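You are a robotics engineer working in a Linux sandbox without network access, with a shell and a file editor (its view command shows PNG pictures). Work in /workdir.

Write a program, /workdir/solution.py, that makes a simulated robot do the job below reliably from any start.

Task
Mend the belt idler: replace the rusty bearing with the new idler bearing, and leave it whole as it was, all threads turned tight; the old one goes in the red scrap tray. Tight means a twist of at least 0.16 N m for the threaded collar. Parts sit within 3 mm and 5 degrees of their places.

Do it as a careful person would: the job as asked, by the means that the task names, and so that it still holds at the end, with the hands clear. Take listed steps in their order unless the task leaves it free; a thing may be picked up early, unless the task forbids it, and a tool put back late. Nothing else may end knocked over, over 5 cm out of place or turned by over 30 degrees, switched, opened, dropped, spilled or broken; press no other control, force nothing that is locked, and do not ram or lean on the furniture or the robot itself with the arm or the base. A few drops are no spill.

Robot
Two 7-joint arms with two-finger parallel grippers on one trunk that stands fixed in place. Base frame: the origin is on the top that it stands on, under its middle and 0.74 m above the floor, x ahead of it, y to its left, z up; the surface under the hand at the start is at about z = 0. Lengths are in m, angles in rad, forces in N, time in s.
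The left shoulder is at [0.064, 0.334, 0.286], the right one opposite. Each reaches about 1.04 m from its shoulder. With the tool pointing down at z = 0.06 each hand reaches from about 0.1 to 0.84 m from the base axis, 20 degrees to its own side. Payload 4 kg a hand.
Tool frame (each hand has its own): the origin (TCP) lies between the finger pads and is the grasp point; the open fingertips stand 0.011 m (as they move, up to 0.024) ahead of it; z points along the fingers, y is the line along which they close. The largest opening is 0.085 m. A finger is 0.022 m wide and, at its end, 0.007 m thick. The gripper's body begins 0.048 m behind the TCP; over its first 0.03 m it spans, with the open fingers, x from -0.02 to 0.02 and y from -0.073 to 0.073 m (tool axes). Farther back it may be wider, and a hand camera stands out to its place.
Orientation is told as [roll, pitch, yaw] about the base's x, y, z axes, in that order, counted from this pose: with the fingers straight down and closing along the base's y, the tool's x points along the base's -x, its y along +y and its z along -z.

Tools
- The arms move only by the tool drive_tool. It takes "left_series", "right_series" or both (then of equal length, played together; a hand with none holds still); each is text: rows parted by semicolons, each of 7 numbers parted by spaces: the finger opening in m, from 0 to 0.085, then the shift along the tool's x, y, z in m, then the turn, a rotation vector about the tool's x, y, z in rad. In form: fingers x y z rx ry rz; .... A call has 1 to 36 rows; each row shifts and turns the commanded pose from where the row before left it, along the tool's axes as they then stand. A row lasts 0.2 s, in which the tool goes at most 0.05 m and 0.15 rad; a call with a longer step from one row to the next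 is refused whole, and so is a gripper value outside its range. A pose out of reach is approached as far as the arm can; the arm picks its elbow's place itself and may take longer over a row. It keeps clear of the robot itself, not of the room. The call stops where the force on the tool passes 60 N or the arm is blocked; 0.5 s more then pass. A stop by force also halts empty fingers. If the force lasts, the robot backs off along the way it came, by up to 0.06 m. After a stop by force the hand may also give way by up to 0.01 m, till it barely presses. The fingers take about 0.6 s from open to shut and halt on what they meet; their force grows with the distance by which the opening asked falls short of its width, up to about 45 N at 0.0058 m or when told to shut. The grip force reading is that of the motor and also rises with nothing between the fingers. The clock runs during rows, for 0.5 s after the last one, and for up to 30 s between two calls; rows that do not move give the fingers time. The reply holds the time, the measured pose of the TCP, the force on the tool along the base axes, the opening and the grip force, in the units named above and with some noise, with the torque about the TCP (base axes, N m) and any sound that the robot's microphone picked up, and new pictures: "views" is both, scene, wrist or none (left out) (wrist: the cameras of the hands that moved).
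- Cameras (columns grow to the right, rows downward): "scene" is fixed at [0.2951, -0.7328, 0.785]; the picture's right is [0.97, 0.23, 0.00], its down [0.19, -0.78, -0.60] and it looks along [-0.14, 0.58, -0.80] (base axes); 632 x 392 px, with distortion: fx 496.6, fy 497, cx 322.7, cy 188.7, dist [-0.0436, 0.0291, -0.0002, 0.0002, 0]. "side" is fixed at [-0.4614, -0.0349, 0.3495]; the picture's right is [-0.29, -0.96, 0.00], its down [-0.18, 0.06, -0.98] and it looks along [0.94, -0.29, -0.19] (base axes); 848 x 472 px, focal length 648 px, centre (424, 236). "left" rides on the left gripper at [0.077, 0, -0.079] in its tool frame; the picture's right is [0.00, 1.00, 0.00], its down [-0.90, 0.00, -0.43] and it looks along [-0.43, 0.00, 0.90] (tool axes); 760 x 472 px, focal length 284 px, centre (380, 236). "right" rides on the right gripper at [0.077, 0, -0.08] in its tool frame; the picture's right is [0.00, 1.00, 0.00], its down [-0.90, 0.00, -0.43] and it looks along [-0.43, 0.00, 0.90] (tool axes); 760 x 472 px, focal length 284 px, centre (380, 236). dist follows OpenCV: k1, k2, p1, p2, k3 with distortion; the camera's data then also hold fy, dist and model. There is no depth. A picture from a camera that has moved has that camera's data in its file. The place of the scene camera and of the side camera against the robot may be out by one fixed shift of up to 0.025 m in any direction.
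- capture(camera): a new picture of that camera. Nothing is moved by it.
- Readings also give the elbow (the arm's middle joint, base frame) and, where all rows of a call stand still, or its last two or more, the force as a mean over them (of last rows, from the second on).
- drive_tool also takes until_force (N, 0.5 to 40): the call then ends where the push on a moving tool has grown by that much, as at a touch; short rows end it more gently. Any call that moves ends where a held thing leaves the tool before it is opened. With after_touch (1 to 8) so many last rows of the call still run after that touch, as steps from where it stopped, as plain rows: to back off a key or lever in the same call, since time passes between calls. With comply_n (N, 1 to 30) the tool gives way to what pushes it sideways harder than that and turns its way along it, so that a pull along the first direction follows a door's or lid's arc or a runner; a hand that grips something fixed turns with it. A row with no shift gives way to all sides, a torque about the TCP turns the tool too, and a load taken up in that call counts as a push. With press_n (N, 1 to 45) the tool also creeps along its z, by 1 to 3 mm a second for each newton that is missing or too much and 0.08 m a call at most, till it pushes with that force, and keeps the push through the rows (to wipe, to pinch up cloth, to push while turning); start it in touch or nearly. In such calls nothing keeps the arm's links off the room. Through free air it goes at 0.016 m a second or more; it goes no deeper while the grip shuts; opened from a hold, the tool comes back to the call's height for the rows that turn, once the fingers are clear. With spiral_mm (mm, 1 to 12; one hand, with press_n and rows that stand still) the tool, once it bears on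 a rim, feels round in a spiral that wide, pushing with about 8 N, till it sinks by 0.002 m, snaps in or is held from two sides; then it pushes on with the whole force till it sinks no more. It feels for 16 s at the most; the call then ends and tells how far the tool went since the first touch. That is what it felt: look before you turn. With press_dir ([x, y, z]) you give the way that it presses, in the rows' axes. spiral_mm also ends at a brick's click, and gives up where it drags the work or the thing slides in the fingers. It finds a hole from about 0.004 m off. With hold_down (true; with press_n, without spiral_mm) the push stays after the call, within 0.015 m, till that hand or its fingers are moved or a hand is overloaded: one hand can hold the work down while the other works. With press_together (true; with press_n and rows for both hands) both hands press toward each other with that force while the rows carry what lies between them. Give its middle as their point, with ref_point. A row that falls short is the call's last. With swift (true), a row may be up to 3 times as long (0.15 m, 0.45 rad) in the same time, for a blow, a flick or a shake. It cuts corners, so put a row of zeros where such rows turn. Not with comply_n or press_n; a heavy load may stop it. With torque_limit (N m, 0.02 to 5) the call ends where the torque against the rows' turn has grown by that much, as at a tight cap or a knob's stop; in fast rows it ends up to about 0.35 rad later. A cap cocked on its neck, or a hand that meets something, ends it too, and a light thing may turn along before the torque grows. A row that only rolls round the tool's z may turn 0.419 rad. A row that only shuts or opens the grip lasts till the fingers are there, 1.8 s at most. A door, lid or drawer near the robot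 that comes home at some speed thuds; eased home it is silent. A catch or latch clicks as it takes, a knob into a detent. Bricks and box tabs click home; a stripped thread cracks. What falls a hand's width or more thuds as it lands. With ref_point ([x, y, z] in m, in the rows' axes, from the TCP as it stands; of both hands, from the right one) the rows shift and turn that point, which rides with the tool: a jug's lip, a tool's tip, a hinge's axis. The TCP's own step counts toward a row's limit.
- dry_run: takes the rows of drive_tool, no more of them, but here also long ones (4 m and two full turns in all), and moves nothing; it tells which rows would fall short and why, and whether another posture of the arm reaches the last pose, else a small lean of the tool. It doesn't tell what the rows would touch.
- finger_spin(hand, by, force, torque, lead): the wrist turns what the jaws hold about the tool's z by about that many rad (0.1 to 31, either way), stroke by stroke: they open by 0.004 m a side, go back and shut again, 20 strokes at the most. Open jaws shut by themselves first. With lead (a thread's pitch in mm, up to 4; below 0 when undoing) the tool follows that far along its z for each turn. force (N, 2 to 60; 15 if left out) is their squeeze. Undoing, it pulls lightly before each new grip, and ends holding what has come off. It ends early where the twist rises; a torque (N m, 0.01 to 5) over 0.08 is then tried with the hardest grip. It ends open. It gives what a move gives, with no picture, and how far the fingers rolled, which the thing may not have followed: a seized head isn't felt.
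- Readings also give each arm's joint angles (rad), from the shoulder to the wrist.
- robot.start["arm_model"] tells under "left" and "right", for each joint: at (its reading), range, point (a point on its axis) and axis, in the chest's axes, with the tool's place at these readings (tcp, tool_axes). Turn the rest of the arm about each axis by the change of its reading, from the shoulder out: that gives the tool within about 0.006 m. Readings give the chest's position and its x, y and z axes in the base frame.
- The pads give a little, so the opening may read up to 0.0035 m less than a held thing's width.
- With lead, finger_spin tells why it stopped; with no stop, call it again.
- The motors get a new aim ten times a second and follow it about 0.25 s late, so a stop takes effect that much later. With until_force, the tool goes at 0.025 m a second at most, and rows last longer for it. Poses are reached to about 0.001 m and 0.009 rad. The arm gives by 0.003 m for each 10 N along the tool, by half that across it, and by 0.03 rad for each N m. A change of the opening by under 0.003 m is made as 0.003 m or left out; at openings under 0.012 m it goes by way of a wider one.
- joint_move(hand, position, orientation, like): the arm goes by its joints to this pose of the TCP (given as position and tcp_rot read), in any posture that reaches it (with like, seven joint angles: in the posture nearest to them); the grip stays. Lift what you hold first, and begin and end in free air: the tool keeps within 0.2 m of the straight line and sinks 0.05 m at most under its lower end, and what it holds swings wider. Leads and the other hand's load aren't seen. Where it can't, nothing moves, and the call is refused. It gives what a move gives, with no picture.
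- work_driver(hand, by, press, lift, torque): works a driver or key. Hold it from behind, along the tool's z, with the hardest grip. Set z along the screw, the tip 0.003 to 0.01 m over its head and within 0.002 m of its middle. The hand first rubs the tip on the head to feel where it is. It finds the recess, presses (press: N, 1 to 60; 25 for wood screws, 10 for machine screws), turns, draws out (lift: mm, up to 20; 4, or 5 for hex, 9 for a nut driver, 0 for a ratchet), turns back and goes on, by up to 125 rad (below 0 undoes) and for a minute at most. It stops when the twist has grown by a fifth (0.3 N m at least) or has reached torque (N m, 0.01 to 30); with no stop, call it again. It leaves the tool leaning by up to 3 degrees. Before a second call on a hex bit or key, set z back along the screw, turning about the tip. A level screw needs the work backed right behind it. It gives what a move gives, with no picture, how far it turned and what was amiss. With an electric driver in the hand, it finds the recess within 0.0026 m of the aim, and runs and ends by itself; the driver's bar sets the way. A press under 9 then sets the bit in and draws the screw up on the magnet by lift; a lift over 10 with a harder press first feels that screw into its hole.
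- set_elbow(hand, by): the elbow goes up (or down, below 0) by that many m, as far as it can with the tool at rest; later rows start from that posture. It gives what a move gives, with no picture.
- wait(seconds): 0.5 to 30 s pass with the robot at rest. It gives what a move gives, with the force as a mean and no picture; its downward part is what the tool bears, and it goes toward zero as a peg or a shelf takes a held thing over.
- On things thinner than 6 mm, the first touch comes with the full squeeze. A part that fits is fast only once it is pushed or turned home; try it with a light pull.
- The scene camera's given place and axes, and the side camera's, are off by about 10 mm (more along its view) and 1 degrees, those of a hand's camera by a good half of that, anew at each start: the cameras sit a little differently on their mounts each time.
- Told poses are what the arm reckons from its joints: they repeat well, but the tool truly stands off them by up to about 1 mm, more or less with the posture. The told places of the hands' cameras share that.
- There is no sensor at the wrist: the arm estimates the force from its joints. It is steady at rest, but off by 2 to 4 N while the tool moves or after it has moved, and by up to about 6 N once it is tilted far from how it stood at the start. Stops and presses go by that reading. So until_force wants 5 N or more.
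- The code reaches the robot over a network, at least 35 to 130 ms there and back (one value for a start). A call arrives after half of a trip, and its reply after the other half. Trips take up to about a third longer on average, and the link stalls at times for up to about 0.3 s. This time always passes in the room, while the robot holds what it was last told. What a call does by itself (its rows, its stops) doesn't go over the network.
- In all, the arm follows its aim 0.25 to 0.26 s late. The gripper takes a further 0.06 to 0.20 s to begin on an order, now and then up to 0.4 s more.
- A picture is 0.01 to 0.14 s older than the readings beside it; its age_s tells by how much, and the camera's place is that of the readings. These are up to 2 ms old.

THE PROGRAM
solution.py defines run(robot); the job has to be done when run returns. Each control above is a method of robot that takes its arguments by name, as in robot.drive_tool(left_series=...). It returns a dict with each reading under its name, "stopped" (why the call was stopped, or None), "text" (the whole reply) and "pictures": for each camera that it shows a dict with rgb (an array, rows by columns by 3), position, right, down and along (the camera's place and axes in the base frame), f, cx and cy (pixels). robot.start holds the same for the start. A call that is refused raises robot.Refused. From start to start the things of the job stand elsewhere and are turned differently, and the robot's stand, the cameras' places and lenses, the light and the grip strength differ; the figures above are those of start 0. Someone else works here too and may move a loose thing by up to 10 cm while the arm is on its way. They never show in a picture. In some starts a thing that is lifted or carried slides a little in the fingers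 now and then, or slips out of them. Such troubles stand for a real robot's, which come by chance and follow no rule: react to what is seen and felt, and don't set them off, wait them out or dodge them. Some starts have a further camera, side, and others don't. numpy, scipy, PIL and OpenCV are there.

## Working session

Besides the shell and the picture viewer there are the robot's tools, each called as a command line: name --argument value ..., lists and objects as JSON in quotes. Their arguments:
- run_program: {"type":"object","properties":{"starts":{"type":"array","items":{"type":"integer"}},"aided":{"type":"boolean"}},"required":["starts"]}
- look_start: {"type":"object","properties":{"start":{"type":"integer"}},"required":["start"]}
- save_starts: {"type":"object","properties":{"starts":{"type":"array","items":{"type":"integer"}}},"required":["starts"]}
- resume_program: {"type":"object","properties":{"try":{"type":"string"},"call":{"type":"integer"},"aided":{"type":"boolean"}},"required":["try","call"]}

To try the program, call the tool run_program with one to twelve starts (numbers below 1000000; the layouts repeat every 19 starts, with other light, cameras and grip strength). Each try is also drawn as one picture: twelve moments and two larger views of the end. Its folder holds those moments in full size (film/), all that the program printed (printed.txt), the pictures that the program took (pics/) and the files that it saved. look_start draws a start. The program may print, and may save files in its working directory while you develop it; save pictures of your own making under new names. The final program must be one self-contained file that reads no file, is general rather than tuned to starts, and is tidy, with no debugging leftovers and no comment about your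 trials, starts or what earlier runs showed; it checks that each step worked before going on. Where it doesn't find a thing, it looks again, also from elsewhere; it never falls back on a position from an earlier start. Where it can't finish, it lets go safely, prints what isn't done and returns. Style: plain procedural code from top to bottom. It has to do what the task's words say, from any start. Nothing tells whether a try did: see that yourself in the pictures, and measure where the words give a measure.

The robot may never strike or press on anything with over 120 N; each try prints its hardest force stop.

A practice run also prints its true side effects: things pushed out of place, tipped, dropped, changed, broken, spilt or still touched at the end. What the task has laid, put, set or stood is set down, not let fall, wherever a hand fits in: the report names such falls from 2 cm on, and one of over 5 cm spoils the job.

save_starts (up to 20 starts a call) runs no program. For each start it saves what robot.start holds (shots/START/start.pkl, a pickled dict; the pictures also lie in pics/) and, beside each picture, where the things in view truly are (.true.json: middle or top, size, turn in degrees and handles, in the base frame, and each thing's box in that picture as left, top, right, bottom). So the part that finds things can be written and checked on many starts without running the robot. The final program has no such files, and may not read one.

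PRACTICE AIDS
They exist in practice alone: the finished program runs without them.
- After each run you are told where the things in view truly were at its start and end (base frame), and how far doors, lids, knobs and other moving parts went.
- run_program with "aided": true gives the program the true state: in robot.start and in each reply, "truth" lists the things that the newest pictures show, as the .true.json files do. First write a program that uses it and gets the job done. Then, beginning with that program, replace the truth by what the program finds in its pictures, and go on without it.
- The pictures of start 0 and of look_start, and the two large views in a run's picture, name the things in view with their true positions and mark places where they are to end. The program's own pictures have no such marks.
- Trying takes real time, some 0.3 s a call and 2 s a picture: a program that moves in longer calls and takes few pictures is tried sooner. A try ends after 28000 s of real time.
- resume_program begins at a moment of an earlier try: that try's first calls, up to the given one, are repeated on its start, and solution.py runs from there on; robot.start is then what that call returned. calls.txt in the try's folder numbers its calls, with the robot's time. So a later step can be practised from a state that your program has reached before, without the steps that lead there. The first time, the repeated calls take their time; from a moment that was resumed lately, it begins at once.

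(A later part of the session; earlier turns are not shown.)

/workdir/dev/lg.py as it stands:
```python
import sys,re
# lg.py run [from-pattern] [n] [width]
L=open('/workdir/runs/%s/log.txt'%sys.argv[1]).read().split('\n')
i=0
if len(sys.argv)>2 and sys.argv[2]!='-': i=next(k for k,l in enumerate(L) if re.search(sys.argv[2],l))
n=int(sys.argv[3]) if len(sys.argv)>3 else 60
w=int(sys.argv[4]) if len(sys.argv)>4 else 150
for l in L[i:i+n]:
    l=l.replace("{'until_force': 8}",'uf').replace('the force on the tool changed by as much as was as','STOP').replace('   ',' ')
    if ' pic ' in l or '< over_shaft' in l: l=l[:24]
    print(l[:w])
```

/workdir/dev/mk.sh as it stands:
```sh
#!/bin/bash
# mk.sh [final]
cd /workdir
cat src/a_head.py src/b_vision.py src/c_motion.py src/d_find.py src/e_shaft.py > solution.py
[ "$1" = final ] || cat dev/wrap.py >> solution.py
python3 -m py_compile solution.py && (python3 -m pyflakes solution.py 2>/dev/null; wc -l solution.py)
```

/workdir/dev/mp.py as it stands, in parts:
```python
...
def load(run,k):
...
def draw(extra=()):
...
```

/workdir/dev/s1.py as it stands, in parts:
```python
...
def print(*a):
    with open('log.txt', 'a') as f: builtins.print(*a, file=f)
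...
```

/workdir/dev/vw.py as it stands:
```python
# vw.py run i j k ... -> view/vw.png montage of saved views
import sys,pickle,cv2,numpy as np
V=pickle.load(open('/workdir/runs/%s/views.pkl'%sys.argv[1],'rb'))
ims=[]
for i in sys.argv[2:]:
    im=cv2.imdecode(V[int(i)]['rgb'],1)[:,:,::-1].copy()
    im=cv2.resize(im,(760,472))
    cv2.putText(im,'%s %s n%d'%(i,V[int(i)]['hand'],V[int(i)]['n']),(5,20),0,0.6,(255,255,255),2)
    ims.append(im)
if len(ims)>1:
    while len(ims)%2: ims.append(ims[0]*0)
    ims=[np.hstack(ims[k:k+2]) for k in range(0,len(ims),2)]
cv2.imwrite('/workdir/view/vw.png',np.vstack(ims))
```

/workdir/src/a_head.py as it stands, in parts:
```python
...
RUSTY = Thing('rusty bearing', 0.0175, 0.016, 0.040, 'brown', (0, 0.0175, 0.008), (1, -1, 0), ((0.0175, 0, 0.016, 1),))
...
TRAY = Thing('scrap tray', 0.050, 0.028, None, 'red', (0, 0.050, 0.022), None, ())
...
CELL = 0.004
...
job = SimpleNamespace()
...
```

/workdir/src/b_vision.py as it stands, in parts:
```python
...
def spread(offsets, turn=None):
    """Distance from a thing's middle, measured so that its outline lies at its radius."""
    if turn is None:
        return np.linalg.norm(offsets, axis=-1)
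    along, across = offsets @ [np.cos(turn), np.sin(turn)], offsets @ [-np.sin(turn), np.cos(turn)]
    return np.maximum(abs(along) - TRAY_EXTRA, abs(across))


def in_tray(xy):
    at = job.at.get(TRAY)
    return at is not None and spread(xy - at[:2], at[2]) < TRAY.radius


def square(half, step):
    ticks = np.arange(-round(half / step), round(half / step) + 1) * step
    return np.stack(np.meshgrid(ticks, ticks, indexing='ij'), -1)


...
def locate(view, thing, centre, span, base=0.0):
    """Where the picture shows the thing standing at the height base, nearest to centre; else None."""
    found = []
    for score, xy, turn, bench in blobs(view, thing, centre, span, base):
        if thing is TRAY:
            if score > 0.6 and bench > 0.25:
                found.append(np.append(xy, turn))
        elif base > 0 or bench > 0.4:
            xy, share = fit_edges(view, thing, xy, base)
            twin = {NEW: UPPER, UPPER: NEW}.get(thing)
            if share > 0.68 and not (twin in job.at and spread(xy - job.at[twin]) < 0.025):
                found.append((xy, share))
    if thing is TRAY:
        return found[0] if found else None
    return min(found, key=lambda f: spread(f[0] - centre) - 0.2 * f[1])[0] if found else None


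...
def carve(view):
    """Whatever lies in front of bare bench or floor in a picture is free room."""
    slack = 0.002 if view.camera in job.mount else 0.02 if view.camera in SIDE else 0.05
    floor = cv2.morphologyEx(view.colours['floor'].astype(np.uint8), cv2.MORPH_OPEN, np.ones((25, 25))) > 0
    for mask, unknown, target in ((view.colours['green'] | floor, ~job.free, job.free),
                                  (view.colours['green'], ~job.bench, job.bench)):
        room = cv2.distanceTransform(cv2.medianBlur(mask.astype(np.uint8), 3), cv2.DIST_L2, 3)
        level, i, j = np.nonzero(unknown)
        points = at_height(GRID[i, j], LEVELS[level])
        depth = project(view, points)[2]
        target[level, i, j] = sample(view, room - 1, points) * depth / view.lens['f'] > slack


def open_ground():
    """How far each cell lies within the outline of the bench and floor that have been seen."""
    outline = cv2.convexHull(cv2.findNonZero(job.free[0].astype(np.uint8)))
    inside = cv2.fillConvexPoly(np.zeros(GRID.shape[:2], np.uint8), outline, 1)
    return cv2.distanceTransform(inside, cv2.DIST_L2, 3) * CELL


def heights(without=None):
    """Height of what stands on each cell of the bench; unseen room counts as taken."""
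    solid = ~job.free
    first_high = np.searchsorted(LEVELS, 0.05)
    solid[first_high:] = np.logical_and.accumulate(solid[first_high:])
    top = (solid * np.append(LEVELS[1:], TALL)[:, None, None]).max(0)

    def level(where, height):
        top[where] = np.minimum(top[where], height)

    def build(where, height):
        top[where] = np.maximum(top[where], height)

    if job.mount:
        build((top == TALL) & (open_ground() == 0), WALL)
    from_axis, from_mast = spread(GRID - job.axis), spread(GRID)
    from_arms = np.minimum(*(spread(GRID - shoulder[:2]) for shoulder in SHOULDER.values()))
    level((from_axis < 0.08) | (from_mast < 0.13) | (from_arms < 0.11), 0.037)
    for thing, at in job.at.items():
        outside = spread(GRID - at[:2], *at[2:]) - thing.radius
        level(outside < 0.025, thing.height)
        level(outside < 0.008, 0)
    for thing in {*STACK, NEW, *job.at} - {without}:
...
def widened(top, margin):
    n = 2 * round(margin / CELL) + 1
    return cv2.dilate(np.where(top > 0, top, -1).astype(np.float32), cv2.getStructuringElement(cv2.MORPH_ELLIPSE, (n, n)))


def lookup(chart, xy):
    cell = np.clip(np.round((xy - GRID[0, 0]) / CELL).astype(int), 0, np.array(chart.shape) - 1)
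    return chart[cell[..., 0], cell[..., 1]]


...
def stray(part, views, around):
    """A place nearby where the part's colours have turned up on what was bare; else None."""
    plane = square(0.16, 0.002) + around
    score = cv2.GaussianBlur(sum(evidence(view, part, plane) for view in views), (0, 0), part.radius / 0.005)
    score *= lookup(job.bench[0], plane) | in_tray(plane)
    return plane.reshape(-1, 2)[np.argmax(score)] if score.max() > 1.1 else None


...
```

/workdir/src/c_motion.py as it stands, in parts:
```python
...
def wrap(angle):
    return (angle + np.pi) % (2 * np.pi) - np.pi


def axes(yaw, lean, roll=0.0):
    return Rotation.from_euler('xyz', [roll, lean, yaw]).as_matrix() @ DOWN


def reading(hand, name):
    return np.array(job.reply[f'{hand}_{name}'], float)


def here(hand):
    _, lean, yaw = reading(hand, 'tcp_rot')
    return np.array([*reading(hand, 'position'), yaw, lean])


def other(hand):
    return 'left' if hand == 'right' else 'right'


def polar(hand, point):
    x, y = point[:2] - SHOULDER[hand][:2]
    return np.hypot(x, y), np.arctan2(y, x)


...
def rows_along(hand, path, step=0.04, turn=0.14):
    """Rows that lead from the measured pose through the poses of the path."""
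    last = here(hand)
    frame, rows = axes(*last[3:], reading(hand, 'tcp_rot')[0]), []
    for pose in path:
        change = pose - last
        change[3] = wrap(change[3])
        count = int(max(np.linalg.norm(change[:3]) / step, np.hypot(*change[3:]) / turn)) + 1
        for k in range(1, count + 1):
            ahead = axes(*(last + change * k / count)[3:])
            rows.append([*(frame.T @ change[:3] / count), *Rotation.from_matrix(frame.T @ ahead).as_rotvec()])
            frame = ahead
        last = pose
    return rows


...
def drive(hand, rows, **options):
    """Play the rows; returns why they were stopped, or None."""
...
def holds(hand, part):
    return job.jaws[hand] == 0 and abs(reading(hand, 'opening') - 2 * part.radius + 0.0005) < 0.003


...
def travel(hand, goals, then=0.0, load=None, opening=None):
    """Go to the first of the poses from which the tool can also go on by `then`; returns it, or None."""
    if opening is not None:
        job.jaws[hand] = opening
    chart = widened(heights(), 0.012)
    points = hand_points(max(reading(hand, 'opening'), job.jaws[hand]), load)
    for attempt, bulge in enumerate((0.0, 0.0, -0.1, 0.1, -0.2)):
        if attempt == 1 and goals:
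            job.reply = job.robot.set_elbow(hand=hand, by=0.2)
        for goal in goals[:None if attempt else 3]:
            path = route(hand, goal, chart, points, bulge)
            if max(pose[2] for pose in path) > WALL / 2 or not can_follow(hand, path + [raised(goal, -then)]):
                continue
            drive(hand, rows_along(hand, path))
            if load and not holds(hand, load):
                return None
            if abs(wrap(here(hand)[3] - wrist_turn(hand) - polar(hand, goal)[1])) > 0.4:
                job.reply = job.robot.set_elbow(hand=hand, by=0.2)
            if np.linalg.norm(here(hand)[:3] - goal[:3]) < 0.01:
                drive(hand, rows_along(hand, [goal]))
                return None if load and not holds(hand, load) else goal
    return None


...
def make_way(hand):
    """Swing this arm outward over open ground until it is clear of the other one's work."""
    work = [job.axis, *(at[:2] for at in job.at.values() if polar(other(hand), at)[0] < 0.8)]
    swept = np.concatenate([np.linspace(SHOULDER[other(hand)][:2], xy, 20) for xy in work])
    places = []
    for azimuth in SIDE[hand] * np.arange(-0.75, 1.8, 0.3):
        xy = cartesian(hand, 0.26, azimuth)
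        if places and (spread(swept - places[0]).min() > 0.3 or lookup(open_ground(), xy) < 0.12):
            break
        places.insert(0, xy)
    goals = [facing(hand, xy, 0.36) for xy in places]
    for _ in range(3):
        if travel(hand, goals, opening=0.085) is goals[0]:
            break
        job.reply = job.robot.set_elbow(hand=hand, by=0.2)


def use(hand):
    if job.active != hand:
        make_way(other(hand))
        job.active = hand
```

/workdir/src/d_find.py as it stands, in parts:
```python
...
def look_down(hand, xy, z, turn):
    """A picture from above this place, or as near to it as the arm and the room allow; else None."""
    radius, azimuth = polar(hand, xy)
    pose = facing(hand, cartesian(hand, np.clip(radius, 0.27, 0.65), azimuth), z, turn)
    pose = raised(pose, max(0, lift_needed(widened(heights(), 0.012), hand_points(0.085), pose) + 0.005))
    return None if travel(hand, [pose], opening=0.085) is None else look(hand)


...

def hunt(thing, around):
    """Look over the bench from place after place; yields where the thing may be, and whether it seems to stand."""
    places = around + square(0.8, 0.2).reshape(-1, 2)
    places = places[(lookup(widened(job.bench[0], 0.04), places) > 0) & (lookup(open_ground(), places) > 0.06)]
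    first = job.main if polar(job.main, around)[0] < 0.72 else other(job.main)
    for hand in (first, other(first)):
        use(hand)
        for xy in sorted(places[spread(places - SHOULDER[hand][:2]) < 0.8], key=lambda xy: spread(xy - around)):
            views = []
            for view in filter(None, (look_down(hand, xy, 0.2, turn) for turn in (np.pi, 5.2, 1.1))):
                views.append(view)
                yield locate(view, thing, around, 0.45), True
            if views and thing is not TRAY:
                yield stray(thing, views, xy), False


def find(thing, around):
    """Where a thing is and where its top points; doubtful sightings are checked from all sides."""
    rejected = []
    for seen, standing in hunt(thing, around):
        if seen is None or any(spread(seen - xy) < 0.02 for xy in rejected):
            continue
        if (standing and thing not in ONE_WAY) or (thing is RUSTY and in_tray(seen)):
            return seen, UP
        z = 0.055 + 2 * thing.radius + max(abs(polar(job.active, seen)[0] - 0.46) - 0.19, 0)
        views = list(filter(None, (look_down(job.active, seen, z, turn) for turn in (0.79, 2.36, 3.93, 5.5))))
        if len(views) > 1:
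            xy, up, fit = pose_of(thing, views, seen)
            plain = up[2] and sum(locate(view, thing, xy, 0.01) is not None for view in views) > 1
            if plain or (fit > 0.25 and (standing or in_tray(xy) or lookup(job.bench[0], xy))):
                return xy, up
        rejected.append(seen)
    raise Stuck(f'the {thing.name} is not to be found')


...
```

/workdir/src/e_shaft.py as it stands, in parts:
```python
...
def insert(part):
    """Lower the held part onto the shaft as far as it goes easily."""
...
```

View /workdir/view/vw.png

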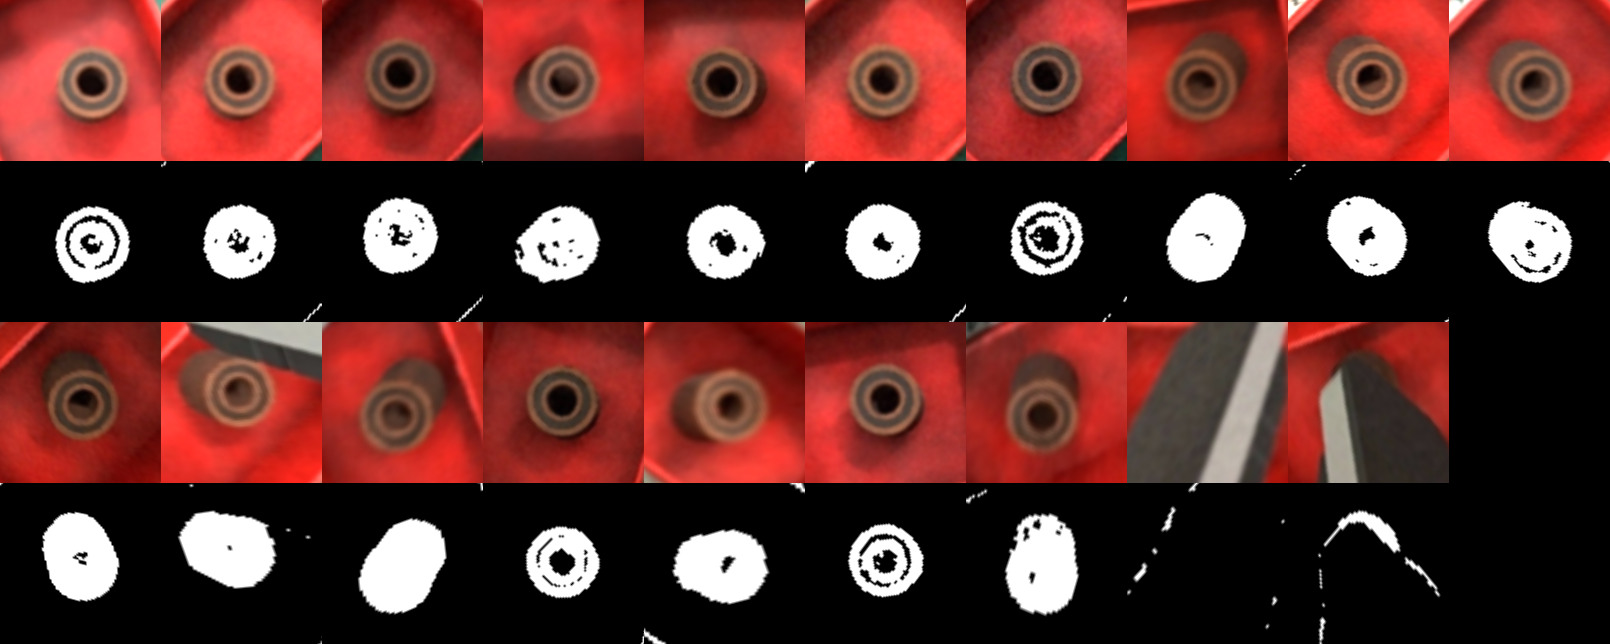

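```bash
cd /workdir; grep -n "pose_of\|shift_out\|< find" runs/027_start61/log.txt | cut -c1-130; python3 dev/lg.py 027_start61 '> shift_out' 16 150; echo; grep -n "passed its limit\|blocked" runs/027_start62/log.txt | cut -c1-150 | head -8; python3 - <<'E'
import pickle,numpy as np
V=pickle.load(open('/workdir/runs/027_start62/views.pkl','rb')); last=None
for i,v in enumerate(V):
    t=[t for t in v['truth'] if t['name']=='leaflet']
    if t:
        c=np.array(t[0]['centre'])
        if last is None or np.linalg.norm(c-last)>0.003: print(i,v['n'],v['hand'],c); last=c
E
```

```text
560:    < find ([0.2031 -0.0602],[0.0000 0.0000 1.0000]) 
724:      > pose_of rusty (view,view,view) [0.8278 -0.2123]
725:      < pose_of ([0.8518 -0.2253],[0.0000 0.0000 1.0000],0.35657945) 
726:    < find ([0.8518 -0.2253],[0.0000 0.0000 1.0000]) 
732:  > shift_out rusty [0.8518 -0.2253] [0.0000 0.0000 1.0000]
  > shift_out rusty [0.8518 -0.2253] [0.0000 0.0000 1.0000]
  #596 r t967 706.6 -232.6 268.5 y-0.62 l0.00 w5.5 F 2 -1 1 T0.13 o85.2/0 {'hand': 'right', 'by': 0.2} 
  #598 r t972 848.0 -246.2 182.5 y-2.39 l0.61 w4.1 F 2 1 0 T0.16 o51.2/0  the force on the tool passed its limit at 60 N (th  
  #599 dry: right hand would fall short: row 2, 3, 4, 5 (row 2: joint 4 at its end (1 is at the shoulder); short by 0.057 m and 0.035 rad; ano
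  #601 r t979 856.4 -250.1 302.1 y-2.29 l0.65 w4.2 F -3 -5 -4 T0.21 o51.7/0  the force on the tool passed its limit at 86 N (th  
  #603 r t981 839.1 -243.6 99.7 y-2.39 l0.56 w4.3 F -9 -11 7 T0.40 o51.2/0  
  #604 r t982 838.9 -243.8 99.7 y-2.39 l0.56 w4.3 F -10 -12 8 T0.49 o51.2/0 {'hand': 'right', 'by': 0.2} 
  #605 r t983 838.9 -243.8 99.7 y-2.39 l0.56 w4.3 F -10 -12 7 T0.50 o51.2/0 {'hand': 'right', 'by': 0.2} 
  #607 r t984 833.9 -251.0 115.0 y-2.36 l0.49 w4.2 F 2 -1 2 T0.26 o51.2/0  the force on the tool passed its limit at 68 N (th  
  #608 r t985 829.4 -251.2 104.6 y-2.38 l0.45 w4.2 F 0 -2 -1 T0.23 o51.2/0 {'hand': 'right', 'by': 0.2} 
  #610 r t989 840.6 -243.5 146.0 y-2.36 l0.57 w4.3 F 1 -1 -1 T0.22 o51.2/0  the force on the tool passed its limit at 60 N (th  
  #611 r t990 841.2 -244.8 148.3 y-2.36 l0.56 w4.3 F 2 -0 -2 T0.20 o51.2/0 {'hand': 'right', 'by': 0.2} 
  #612 dry: right hand would fall short: row 2, 3, 4 (row 2: joint 4 at its end (1 is at the shoulder); short by 0.063 m and 0.0 rad; another 
  #614 r t996 840.5 -244.9 92.2 y-2.38 l0.56 w4.3 F -10 -9 7 T0.50 o51.2/0  
  #615 r t997 840.4 -245.1 92.3 y-2.38 l0.56 w4.3 F -11 -10 7 T0.54 o51.2/0 {'hand': 'right', 'by': 0.2} 
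> let_go

1573:        #1462 r t1598 391.3 159.4 330.0 y-1.51 l0.14 w3.8 F 0 -1 6 T-0.36 o85.2/0  the force on the tool passed its limit at 60 N (th  
1575:        #1465 r t1602 369.2 158.5 326.6 y-0.63 l0.03 w4.6 F -4 -5 4 T-0.26 o84.4/0  the arm was blocked; the commanded pose is now the  
1576:        #1467 r t1606 360.3 185.8 316.3 y-0.02 l0.04 w5.3 F -4 -7 2 T-0.13 o84.8/0  the arm was blocked (forearm on something outside)  
1577:        #1469 r t1611 358.8 188.1 315.2 y-0.01 l0.03 w5.2 F -3 -6 3 T-0.11 o84.8/0  the arm was blocked (forearm on something outside)  
1578:        #1471 r t1615 282.1 217.1 340.4 y-2.08 l0.01 w3.1 F 0 1 -1 T-0.02 o85.2/0  the arm was blocked (hand on something outside); t  
1580:        #1474 r t1619 319.8 235.8 356.2 y3.08 l0.16 w2.1 F -1 -1 2 T-0.03 o85.2/0  the force on the tool passed its limit at 60 N (th  
1581:        #1476 r t1622 335.2 190.7 324.9 y2.19 l0.03 w1.3 F -3 -4 1 T-0.35 o84.4/0  the arm was blocked (hand on something outside); t  
1582:        #1478 r t1627 343.3 186.5 322.1 y2.14 l-0.01 w1.3 F -10 1 2 T-0.13 o81.6/0  the arm was blocked (hand on something outside); t  
0 4 left [ 0.349 -0.082  0.133]
72 617 right [ 0.338 -0.073  0.133]
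89 813 left [ 0.324 -0.085  0.133]
93 841 left [ 0.317 -0.092  0.133]
94 845 left [ 0.365 -0.117  0.133]
157 1589 right [ 0.318 -0.09   0.133]
173 1671 right [ 0.292 -0.112  0.133]
174 1675 right [ 0.292 -0.105  0.133]
185 1762 right [ 0.314 -0.123  0.133]
794 5163 right [ 0.257 -0.041  0.133]
795 5219 right [ 0.371 -0.092  0.133]
796 5229 right [ 0.368 -0.148  0.15 ]
798 5237 right [ 0.351 -0.135  0.15 ]
799 5241 right [ 0.351 -0.22   0.179]
800 5245 right [ 0.358 -0.228  0.18 ]
801 5249 right [ 0.298 -0.21   0.185]
802 5253 right [ 0.298 -0.13   0.154]
805 5265 right [ 0.295 -0.121  0.154]
838 5398 right [ 0.28  -0.108  0.151]
839 5405 right [ 0.311 -0.061  0.133]
840 5409 right [ 0.323 -0.022  0.133]
841 5413 right [0.318 0.    0.133]
843 5422 right [0.316 0.003 0.133]
844 5762 right [0.303 0.013 0.133]
966 6805 right [0.265 0.057 0.133]
968 6880 right [0.263 0.071 0.133]
969 6884 right [0.263 0.085 0.141]
970 6888 right [0.263 0.093 0.133]
```

```bash
cd /workdir; python3 - <<'E'
import pickle,numpy as np
V=pickle.load(open('/workdir/runs/027_start62/views.pkl','rb'))
print([t for t in V[0]['truth'] if t['name']=='leaflet'])
E
python3 - <<'E'
import re
L=open('/workdir/runs/027_start62/log.txt').read().split('\n')
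for a,b in((71,72),(88,89),(93,94)):
    i=next(k for k,l in enumerate(L) if ' pic %d '%a in l); j=next(k for k,l in enumerate(L) if ' pic %d '%b in l)
    for l in L[i-1:j+1]:
        if 'dry:' not in l: print(l.strip()[:90] if ' pic ' not in l else l.strip()[:14])
    print()
E
python3 dev/vw.py 027_start62 71 72 89 94; cat > dev/t13.py <<'E'
import sys; sys.path.insert(0,'/workdir/dev')
from mp import *
ims=[]
for k in map(int,sys.argv[2:]):
    V=load(sys.argv[1],k)
    t=[t for v in V[:k+1] for t in v['truth'] if t['name']=='leaflet'][-1]
    c=np.array(t['centre'][:2]); a=np.radians(t['turn']) if 'turn' in t else 0; sx,sy=t['size'][:2]
    R=np.array([[np.cos(a),-np.sin(a)],[np.sin(a),np.cos(a)]])
    ex=[(c+R@[i*sx/2,j*sy/2],(255,0,255)) for i in(-1,0,1) for j in (-1,0,1)]
    ims.append(draw(ex)[:,100:800])
cv2.imwrite('/workdir/view/map.png',np.hstack(ims))
E
python3 dev/t13.py 027_start62 20 71
```

```text
[{'name': 'leaflet', 'centre': [0.349, -0.082, 0.133], 'size': [0.42, 0.193, 0.265], 'yaw': -32.0, 'tilt': 0, 'foot_top_z': [0.0, 0.265]}]
#611 r t973 712.2 -283.1 200.4 y1.18 l0.00 w1.3 F -1 -2 -1 T-0.39 o85.2/0
#612 pic 71 id
#613 r t976 712.5 -283.2 200.3 y1.18 l0.00 w1.1 F 0 -2 0 T-0.23 o85.2/0 {'hand': 'right', 
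#615 r t980 582.3 -79.1 214.9 y-2.69 l0.01 w2.9 F -4 -6 -0 T-0.59 o85.2/0
#616 r t981 581.6 -79.1 215.7 y-2.69 l0.00 w2.9 F -4 -9 -3 T-0.75 o85.2/0
#617 pic 72 id

#808 l t1150 572.3 -70.4 206.5 y0.43 l0.01 w1.1 F 0 -1 2 T0.14 o85.2/0
#809 pic 88 id
#811 l t1157 -17.6 -77.8 198.0 y1.38 l-0.00 w3.1 F 0 -1 2 T0.29 o85.2/0
#812 l t1157 -17.9 -77.5 200.0 y1.38 l-0.00 w3.1 F 1 -0 1 T0.26 o85.2/0
#813 pic 89 id

#840 l t1185 195.8 98.6 217.3 y2.08 l0.00 w3.1 F 0 -1 1 T0.13 o85.2/0
#841 pic 93 id
#843 l t1190 195.9 97.9 227.7 y-2.15 l-0.00 w5.2 F -0 1 1 T0.17 o85.2/0
#844 l t1191 196.1 98.2 228.1 y-2.15 l-0.01 w5.2 F -0 1 2 T0.17 o85.2/0
#845 pic 94 id
```

View /workdir/view/map.png

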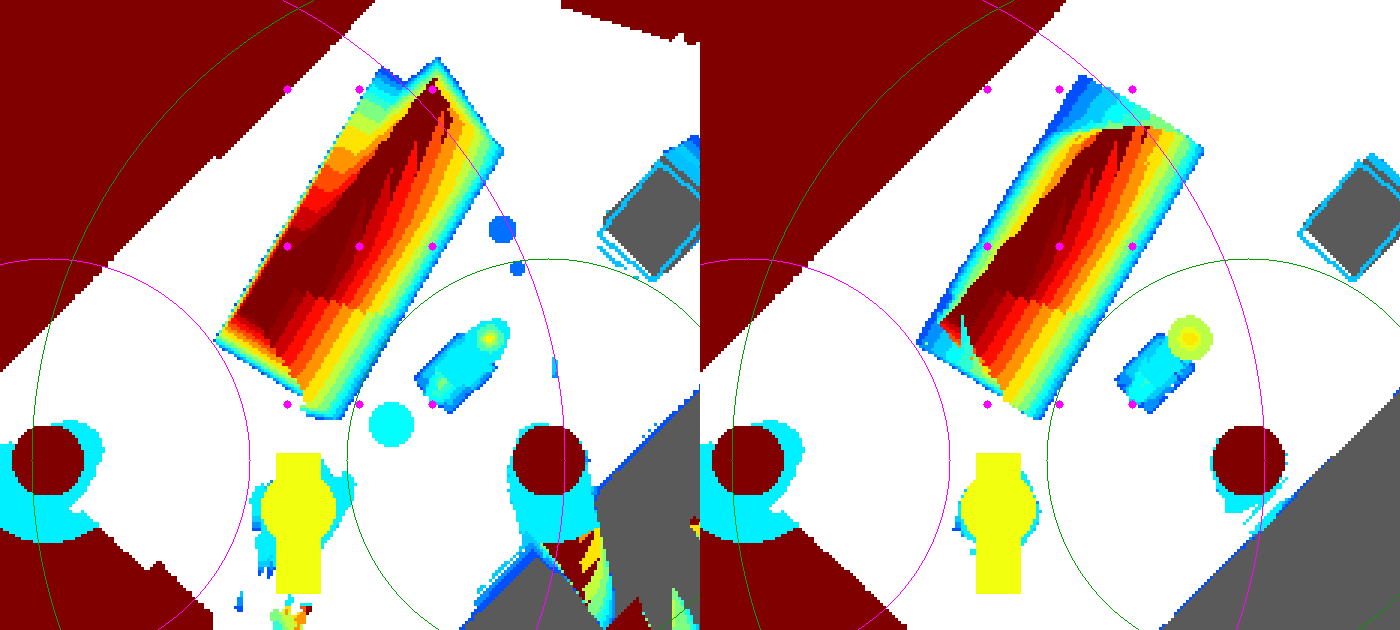

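View /workdir/view/vw.png

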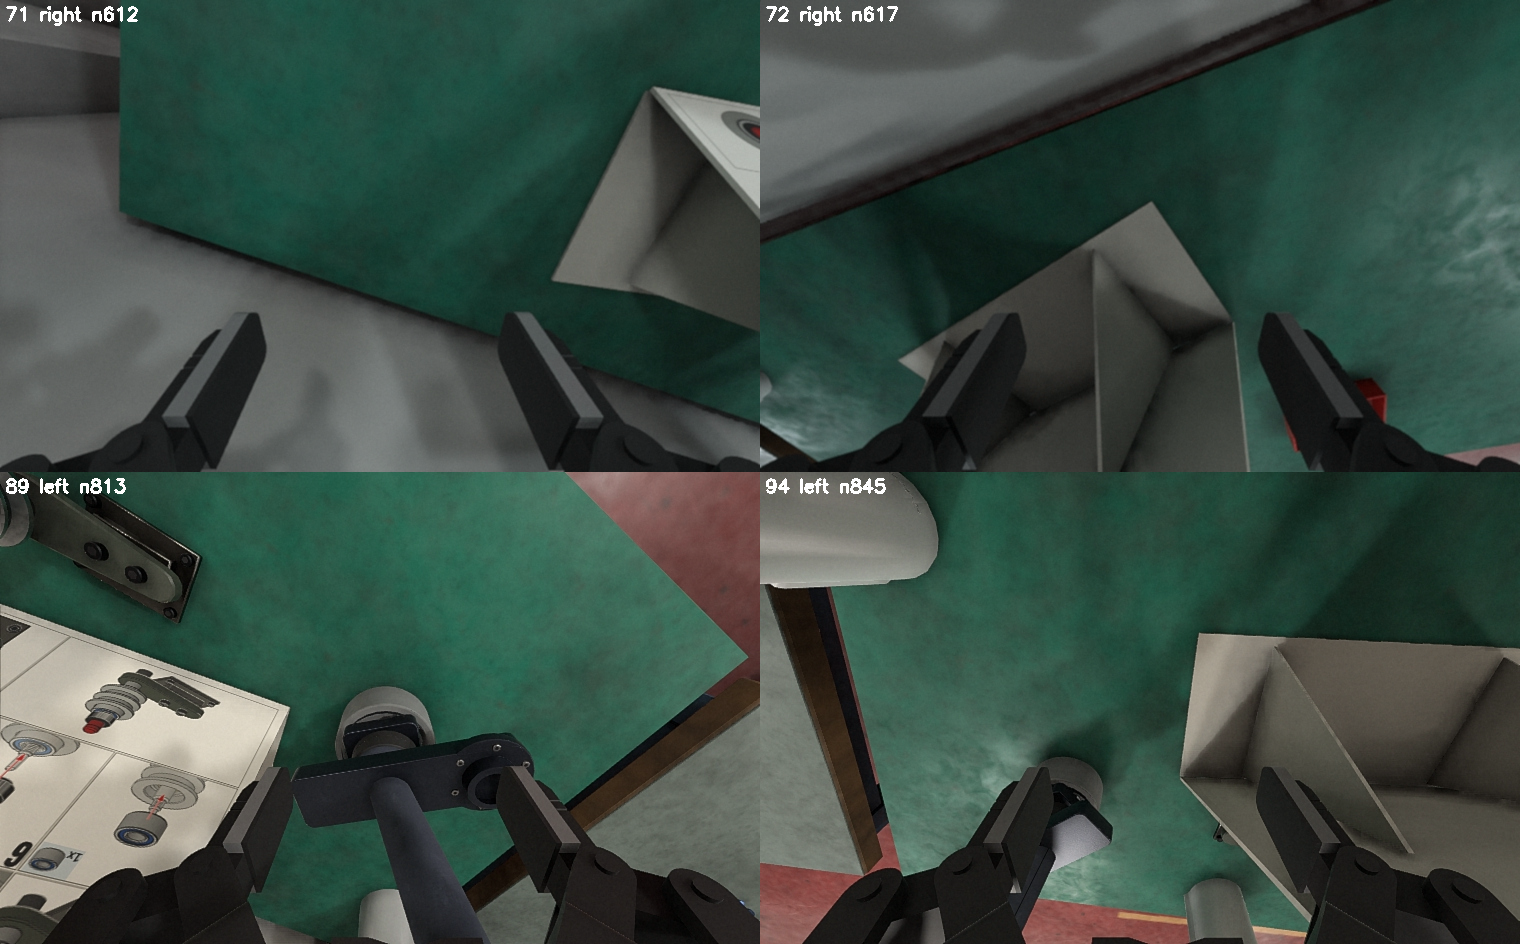

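```bash
cd /workdir; python3 - <<'E'
p='src/b_vision.py'; s=open(p).read()
old=s[s.index('def open_ground'):s.index('def heights')]
new='''def within(seen):
    """How far each cell lies within the outline of these cells."""
    outline = cv2.convexHull(cv2.findNonZero(seen.astype(np.uint8)))
    inside = cv2.fillConvexPoly(np.zeros(seen.shape, np.uint8), outline, 1)
    return cv2.distanceTransform(inside, cv2.DIST_L2, 3) * CELL


'''
s=s.replace(old,new).replace("(open_ground() == 0)","(within(job.free[0]) == 0)")
old="""        level, i, j = np.nonzero(unknown)
"""
new="""        unknown[:, [0, -1]] = unknown[:, :, [0, -1]] = False
"""+old
assert old in s; s=s.replace(old,new)
old="""        elif base > 0 or bench > 0.4:
"""
new="""        elif thing is RUSTY and in_tray(xy):
            if score > 0.5:
                found.append((xy, score))
"""+old
assert old in s; s=s.replace(old,new)
old="    score *= lookup(job.bench[0], plane) | in_tray(plane)\n"
new="    score *= lookup(job.bench[0] & (within(job.bench[0]) > 0.025), plane) | in_tray(plane)\n"
assert old in s; s=s.replace(old,new)
open(p,'w').write(s)

p='src/c_motion.py'; s=open(p).read()
s=s.replace("lookup(open_ground(), xy) < 0.12","lookup(ground, xy) < 0.12").replace("""    places = []
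    for azimuth""","""    ground, places = within(job.free[0]), []
    for azimuth""")
old=s[s.index("    last = here(hand)\n    frame, rows"):s.index("        for k in range(1, count + 1):")]
new="""    last = np.append(here(hand), reading(hand, 'tcp_rot')[0])
    frame, rows = axes(*last[3:]), []
    for pose in path:
        change = np.append(pose, 0) - last
        change[3] = wrap(change[3])
        count = int(max(np.linalg.norm(change[:3]) / step, np.linalg.norm(change[3:]) / turn)) + 1
"""
s=s.replace(old,new).replace("        last = pose\n    return rows","        last = last + change\n    return rows")
old="""            drive(hand, rows_along(hand, path))
            if load and not holds(hand, load):
                return None
"""
new="""            stopped = drive(hand, rows_along(hand, path)) or ''
            if load and not holds(hand, load):
                return None
            if 'force' in stopped or 'outside' in stopped:
                reached = np.argmin([np.linalg.norm(pose[:3] - here(hand)[:3]) for pose in path])
                drive(hand, rows_along(hand, path[:max(reached, 1)][::-1]))
                return None
"""
assert old in s; s=s.replace(old,new)
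open(p,'w').write(s)

p='src/d_find.py'; s=open(p).read()
old=s[s.index('def hunt('):s.index('def find(')]
new='''def hunt(thing, around):
    """Look over the bench from place after place; yields where the thing may be, and whether it seems to stand."""
    tall = heights() > 0.15
    places = around + square(0.8, 0.2).reshape(-1, 2)
    hidden = lookup(tall, np.linspace(job.axis, places, 40)).any(0)
    places = [around, *places[(lookup(within(job.bench[0]), places) > 0.03) & ~hidden & (spread(places - around) > 0)]]
    near_tall = widened(tall, 0.11) > 0
    first = job.main if polar(job.main, around)[0] < 0.72 else other(job.main)
    for hand in (first, other(first)):
        use(hand)
        for xy in sorted(places, key=lambda xy: spread(xy - around)):
            if polar(hand, xy)[0] > 0.8:
                continue
            views, z = [], 0.31 if lookup(near_tall, xy) else 0.2
            for view in filter(None, (look_down(hand, xy, z, turn) for turn in (np.pi, 5.2, 1.1))):
                views.append(view)
                yield locate(view, thing, around, 0.45), True
            if views and thing is not TRAY:
                yield stray(thing, views, xy), False


'''
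s=s.replace(old,new)
s=s.replace("if plain or (fit > 0.25 and (standing or in_tray(xy) or lookup(job.bench[0], xy))):","if plain or fit > 0.25:")
open(p,'w').write(s)
E
dev/mk.sh; grep -h "stopped\|blocked\|left the tool" runs/027_start6[24]/log.txt | sed -E 's/.*o[0-9.]+\/[0-9]+ //' | cut -c1-70 | sort | uniq -c | sort -rn | head; grep -B3 -A2 "^ *#634 " runs/027_start64/log.txt | cut -c1-150
```

```text
1179 solution.py
      9  the arm was blocked (hand on something outside); t  
      2  the arm was blocked (forearm on something outside)  
      1  the held thing left the tool; the commanded pose i  
      1  the arm was blocked; the commanded pose is now the  
      1  the arm was blocked (hand on the other arm); the c  
        #630 dry: right hand would fall short: row 2, 3, 4, 5, 6, 7, 8, 9, 10, 11, 12, 13, 14, 15, 16, 17 (row 2: the arm would meet the other arm; 
        #631 dry: right hand would fall short: row 3, 4, 5, 6, 7, 8, 9, 10, 11, 12, 13, 14, 15, 16 (row 3: the arm would meet the other arm; short b
        #632 dry: right hand would fall short: row 3 (row 3: the arm would meet the other arm; short by 0.073 m and 0.035 rad; another posture of th
        #634 r t917 168.0 103.8 287.9 y2.84 l0.07 w1.6 F -2 2 -1 T-0.03 o85.3/0  the arm was blocked (hand on the other arm); the c  
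        #635 r t918 167.3 104.1 287.8 y2.83 l0.05 w1.6 F -1 2 -0 T0.05 o85.3/0 {'hand': 'right', 'by': 0.2}   
        #637 r t922 297.7 -221.0 359.2 y-2.69 l-0.01 w3.0 F 0 2 -0 T-0.23 o85.3/0    
```

```bash
cd /workdir; python3 - <<'E'
p='src/c_motion.py'; s=open(p).read()
s=s.replace("'outside' in stopped","'blocked' in stopped"); open(p,'w').write(s)
p='src/d_find.py'; s=open(p).read()
s=s.replace("np.clip(radius, 0.27, 0.65), azimuth), z, turn)","np.clip(radius, 0.27, min(0.65, 0.76 - 0.45 * z)), azimuth), z, turn)"); open(p,'w').write(s)
E
dev/mk.sh; python3 dev/lg.py 027_start73 '> mount new' 110 125 | grep -v "#[0-9]* [lr] t.*o[0-9.]*/[0-9]* *$" | cut -c1-125 | head -70
```

```text
1179 solution.py
> mount new
  > fetch new
  > take new
  > hover right new [0.0737 0.0451] 0.3500
    #201 r t350 78.3 50.3 68.5 y0.88 l0.35 w5.9 F 2 1 -1 T0.11 o51.7/0 {'hand': 'right', 'by': 0.2} 
  < hover [0.0773 0.0493 0.0287 7.1617 0.3500] 
  #203 pic 17 idl(80 -23
  > search new [0.0737 0.0451]
    > find new [0.0737 0.0451]
    #207 pic 18 idl(80 -
    < find ([0.0799 -0.0215],[0.0000 0.0000 1.0000]) 
  < search None 
  < take None idl(80 -23 8|0) bea(232 16 8|0) pul(140 -11 16|0) idl(140 -12 32|0) col(277 126 7|0) cap(276 52 8|0) rus(245 -9
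  > shift_out new [0.0799 -0.0215] [0.0000 0.0000 1.0000]
  #210 r t364 93.1 -24.1 86.0 y3.00 l-0.35 w2.6 F 3 -0 -1 T-0.10 o51.1/0 {'hand': 'right', 'by': 0.2} 
  > pick right new [0.0933 -0.0234 0.0287 3.0000 -0.3500]
    #213 r t368 92.8 -24.2 28.6 y3.00 l-0.35 w2.8 F 2 -1 0 T-0.07 o51.1/0 uf 
  < pick True 
  > park right new -0.3500
    > put right new [0.0760 0.1240] -0.3500
    > hover right new [0.0760 0.1240] -0.3500 new
    < hover [0.0761 0.1296 0.0287 4.6862 -0.3500] 
    #219 pic 19 idl(76 1
    #220 r t380 76.2 129.6 28.4 y-1.59 l-0.35 w3.1 F 2 2 0 T0.03 o34.8/32 uf STOP  
    #221 r t381 76.2 129.6 28.4 y-1.59 l-0.35 w3.1 F 2 2 -0 T0.01 o34.8/32 uf STOP  
    < put True idl(76 117 8|0) bea(232 16 8|0) pul(140 -11 16|0) idl(140 -12 32|0) col(277 126 7|0) cap(276 52 8|0) tra(246 -
  < park True 
  < shift_out [0.0001 0.0050 1.0000] 
  > search new [0.0761 0.1301]
  > find new [0.0761 0.1301]
    #227 pic 20 idl(76 1
  < find ([0.0749 0.1180],[0.0000 0.0000 1.0000]) 
  < search None 
  > take new
  > hover right new [0.0749 0.1180] 0.0000
  < hover [0.0749 0.1180 0.0262 4.6883 0.0000] 
  #231 pic 21 idl(76 117
  > pick right new [0.0749 0.1178 0.0262 4.6883 0.0000]
    #233 r t393 75.0 117.6 27.1 y-1.60 l0.00 w3.0 F 2 0 -2 T0.10 o51.1/0 uf 
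  < pick True 
  < take (right,0.0000) idl(75 117 48|0) bea(232 16 8|0) pul(140 -11 16|0) idl(140 -12 32|0) col(277 126 7|0) cap(276 52 8|0)
  < fetch None 
  > over_shaft new load=new
  #237 r t398 119.6 96.8 125.9 y-1.70 l0.01 w3.1 F 0 0 -2 T0.07 o14.4/3  the held thing left the tool; the commanded pose i  
  < over_shaft False idl
  > probe new
  > over_shaft new 0.0180
  < over_shaft True idl(
  #243 r t408 178.8 60.8 72.7 y-1.85 l0.00 w3.1 F 1 2 -1 T0.06 o18.4/0 uf 
  < probe None idl(101 105 8|0) bea(232 16 8|0) pul(140 -11 16|0) idl(140 -12 32|0) col(277 126 7|0) cap(276 52 8|0) tra(246 
  > search new [0.1196 0.0968]
  > find new [0.1196 0.0968]
  #248 pic 22 idl(101 10
  < find ([0.1004 0.1061],[0.0000 0.0000 1.0000]) 
  < search None 
  > fetch new
  > take new
  > hover right new [0.1004 0.1061] 0.0000
  < hover [0.1004 0.1061 0.0262 3.5050 0.0000] 
  #252 pic 23 idl(101 10
  > pick right new [0.1000 0.1061 0.0262 3.5050 0.0000]
    #254 r t421 99.7 105.9 26.6 y-2.78 l-0.00 w2.2 F 1 -1 -0 T0.10 o50.7/0 uf 
  < pick True 
  < take (right,0.0000) idl(101 106 47|0) bea(232 16 8|0) pul(140 -11 16|0) idl(140 -12 32|0) col(277 126 7|0) cap(276 52 8|0
  < fetch None 
  > over_shaft new load=new
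  < over_shaft True idl(
  > insert new
  #260 r t430 179.8 60.2 111.5 y-1.85 l-0.00 w3.1 F 2 2 -2 T0.03 o34.8/32 uf STOP  
  #261 r t432 179.8 60.3 111.4 y-1.85 l-0.01 w3.1 F 2 1 -0 T0.03 o34.8/31 uf STOP  
```

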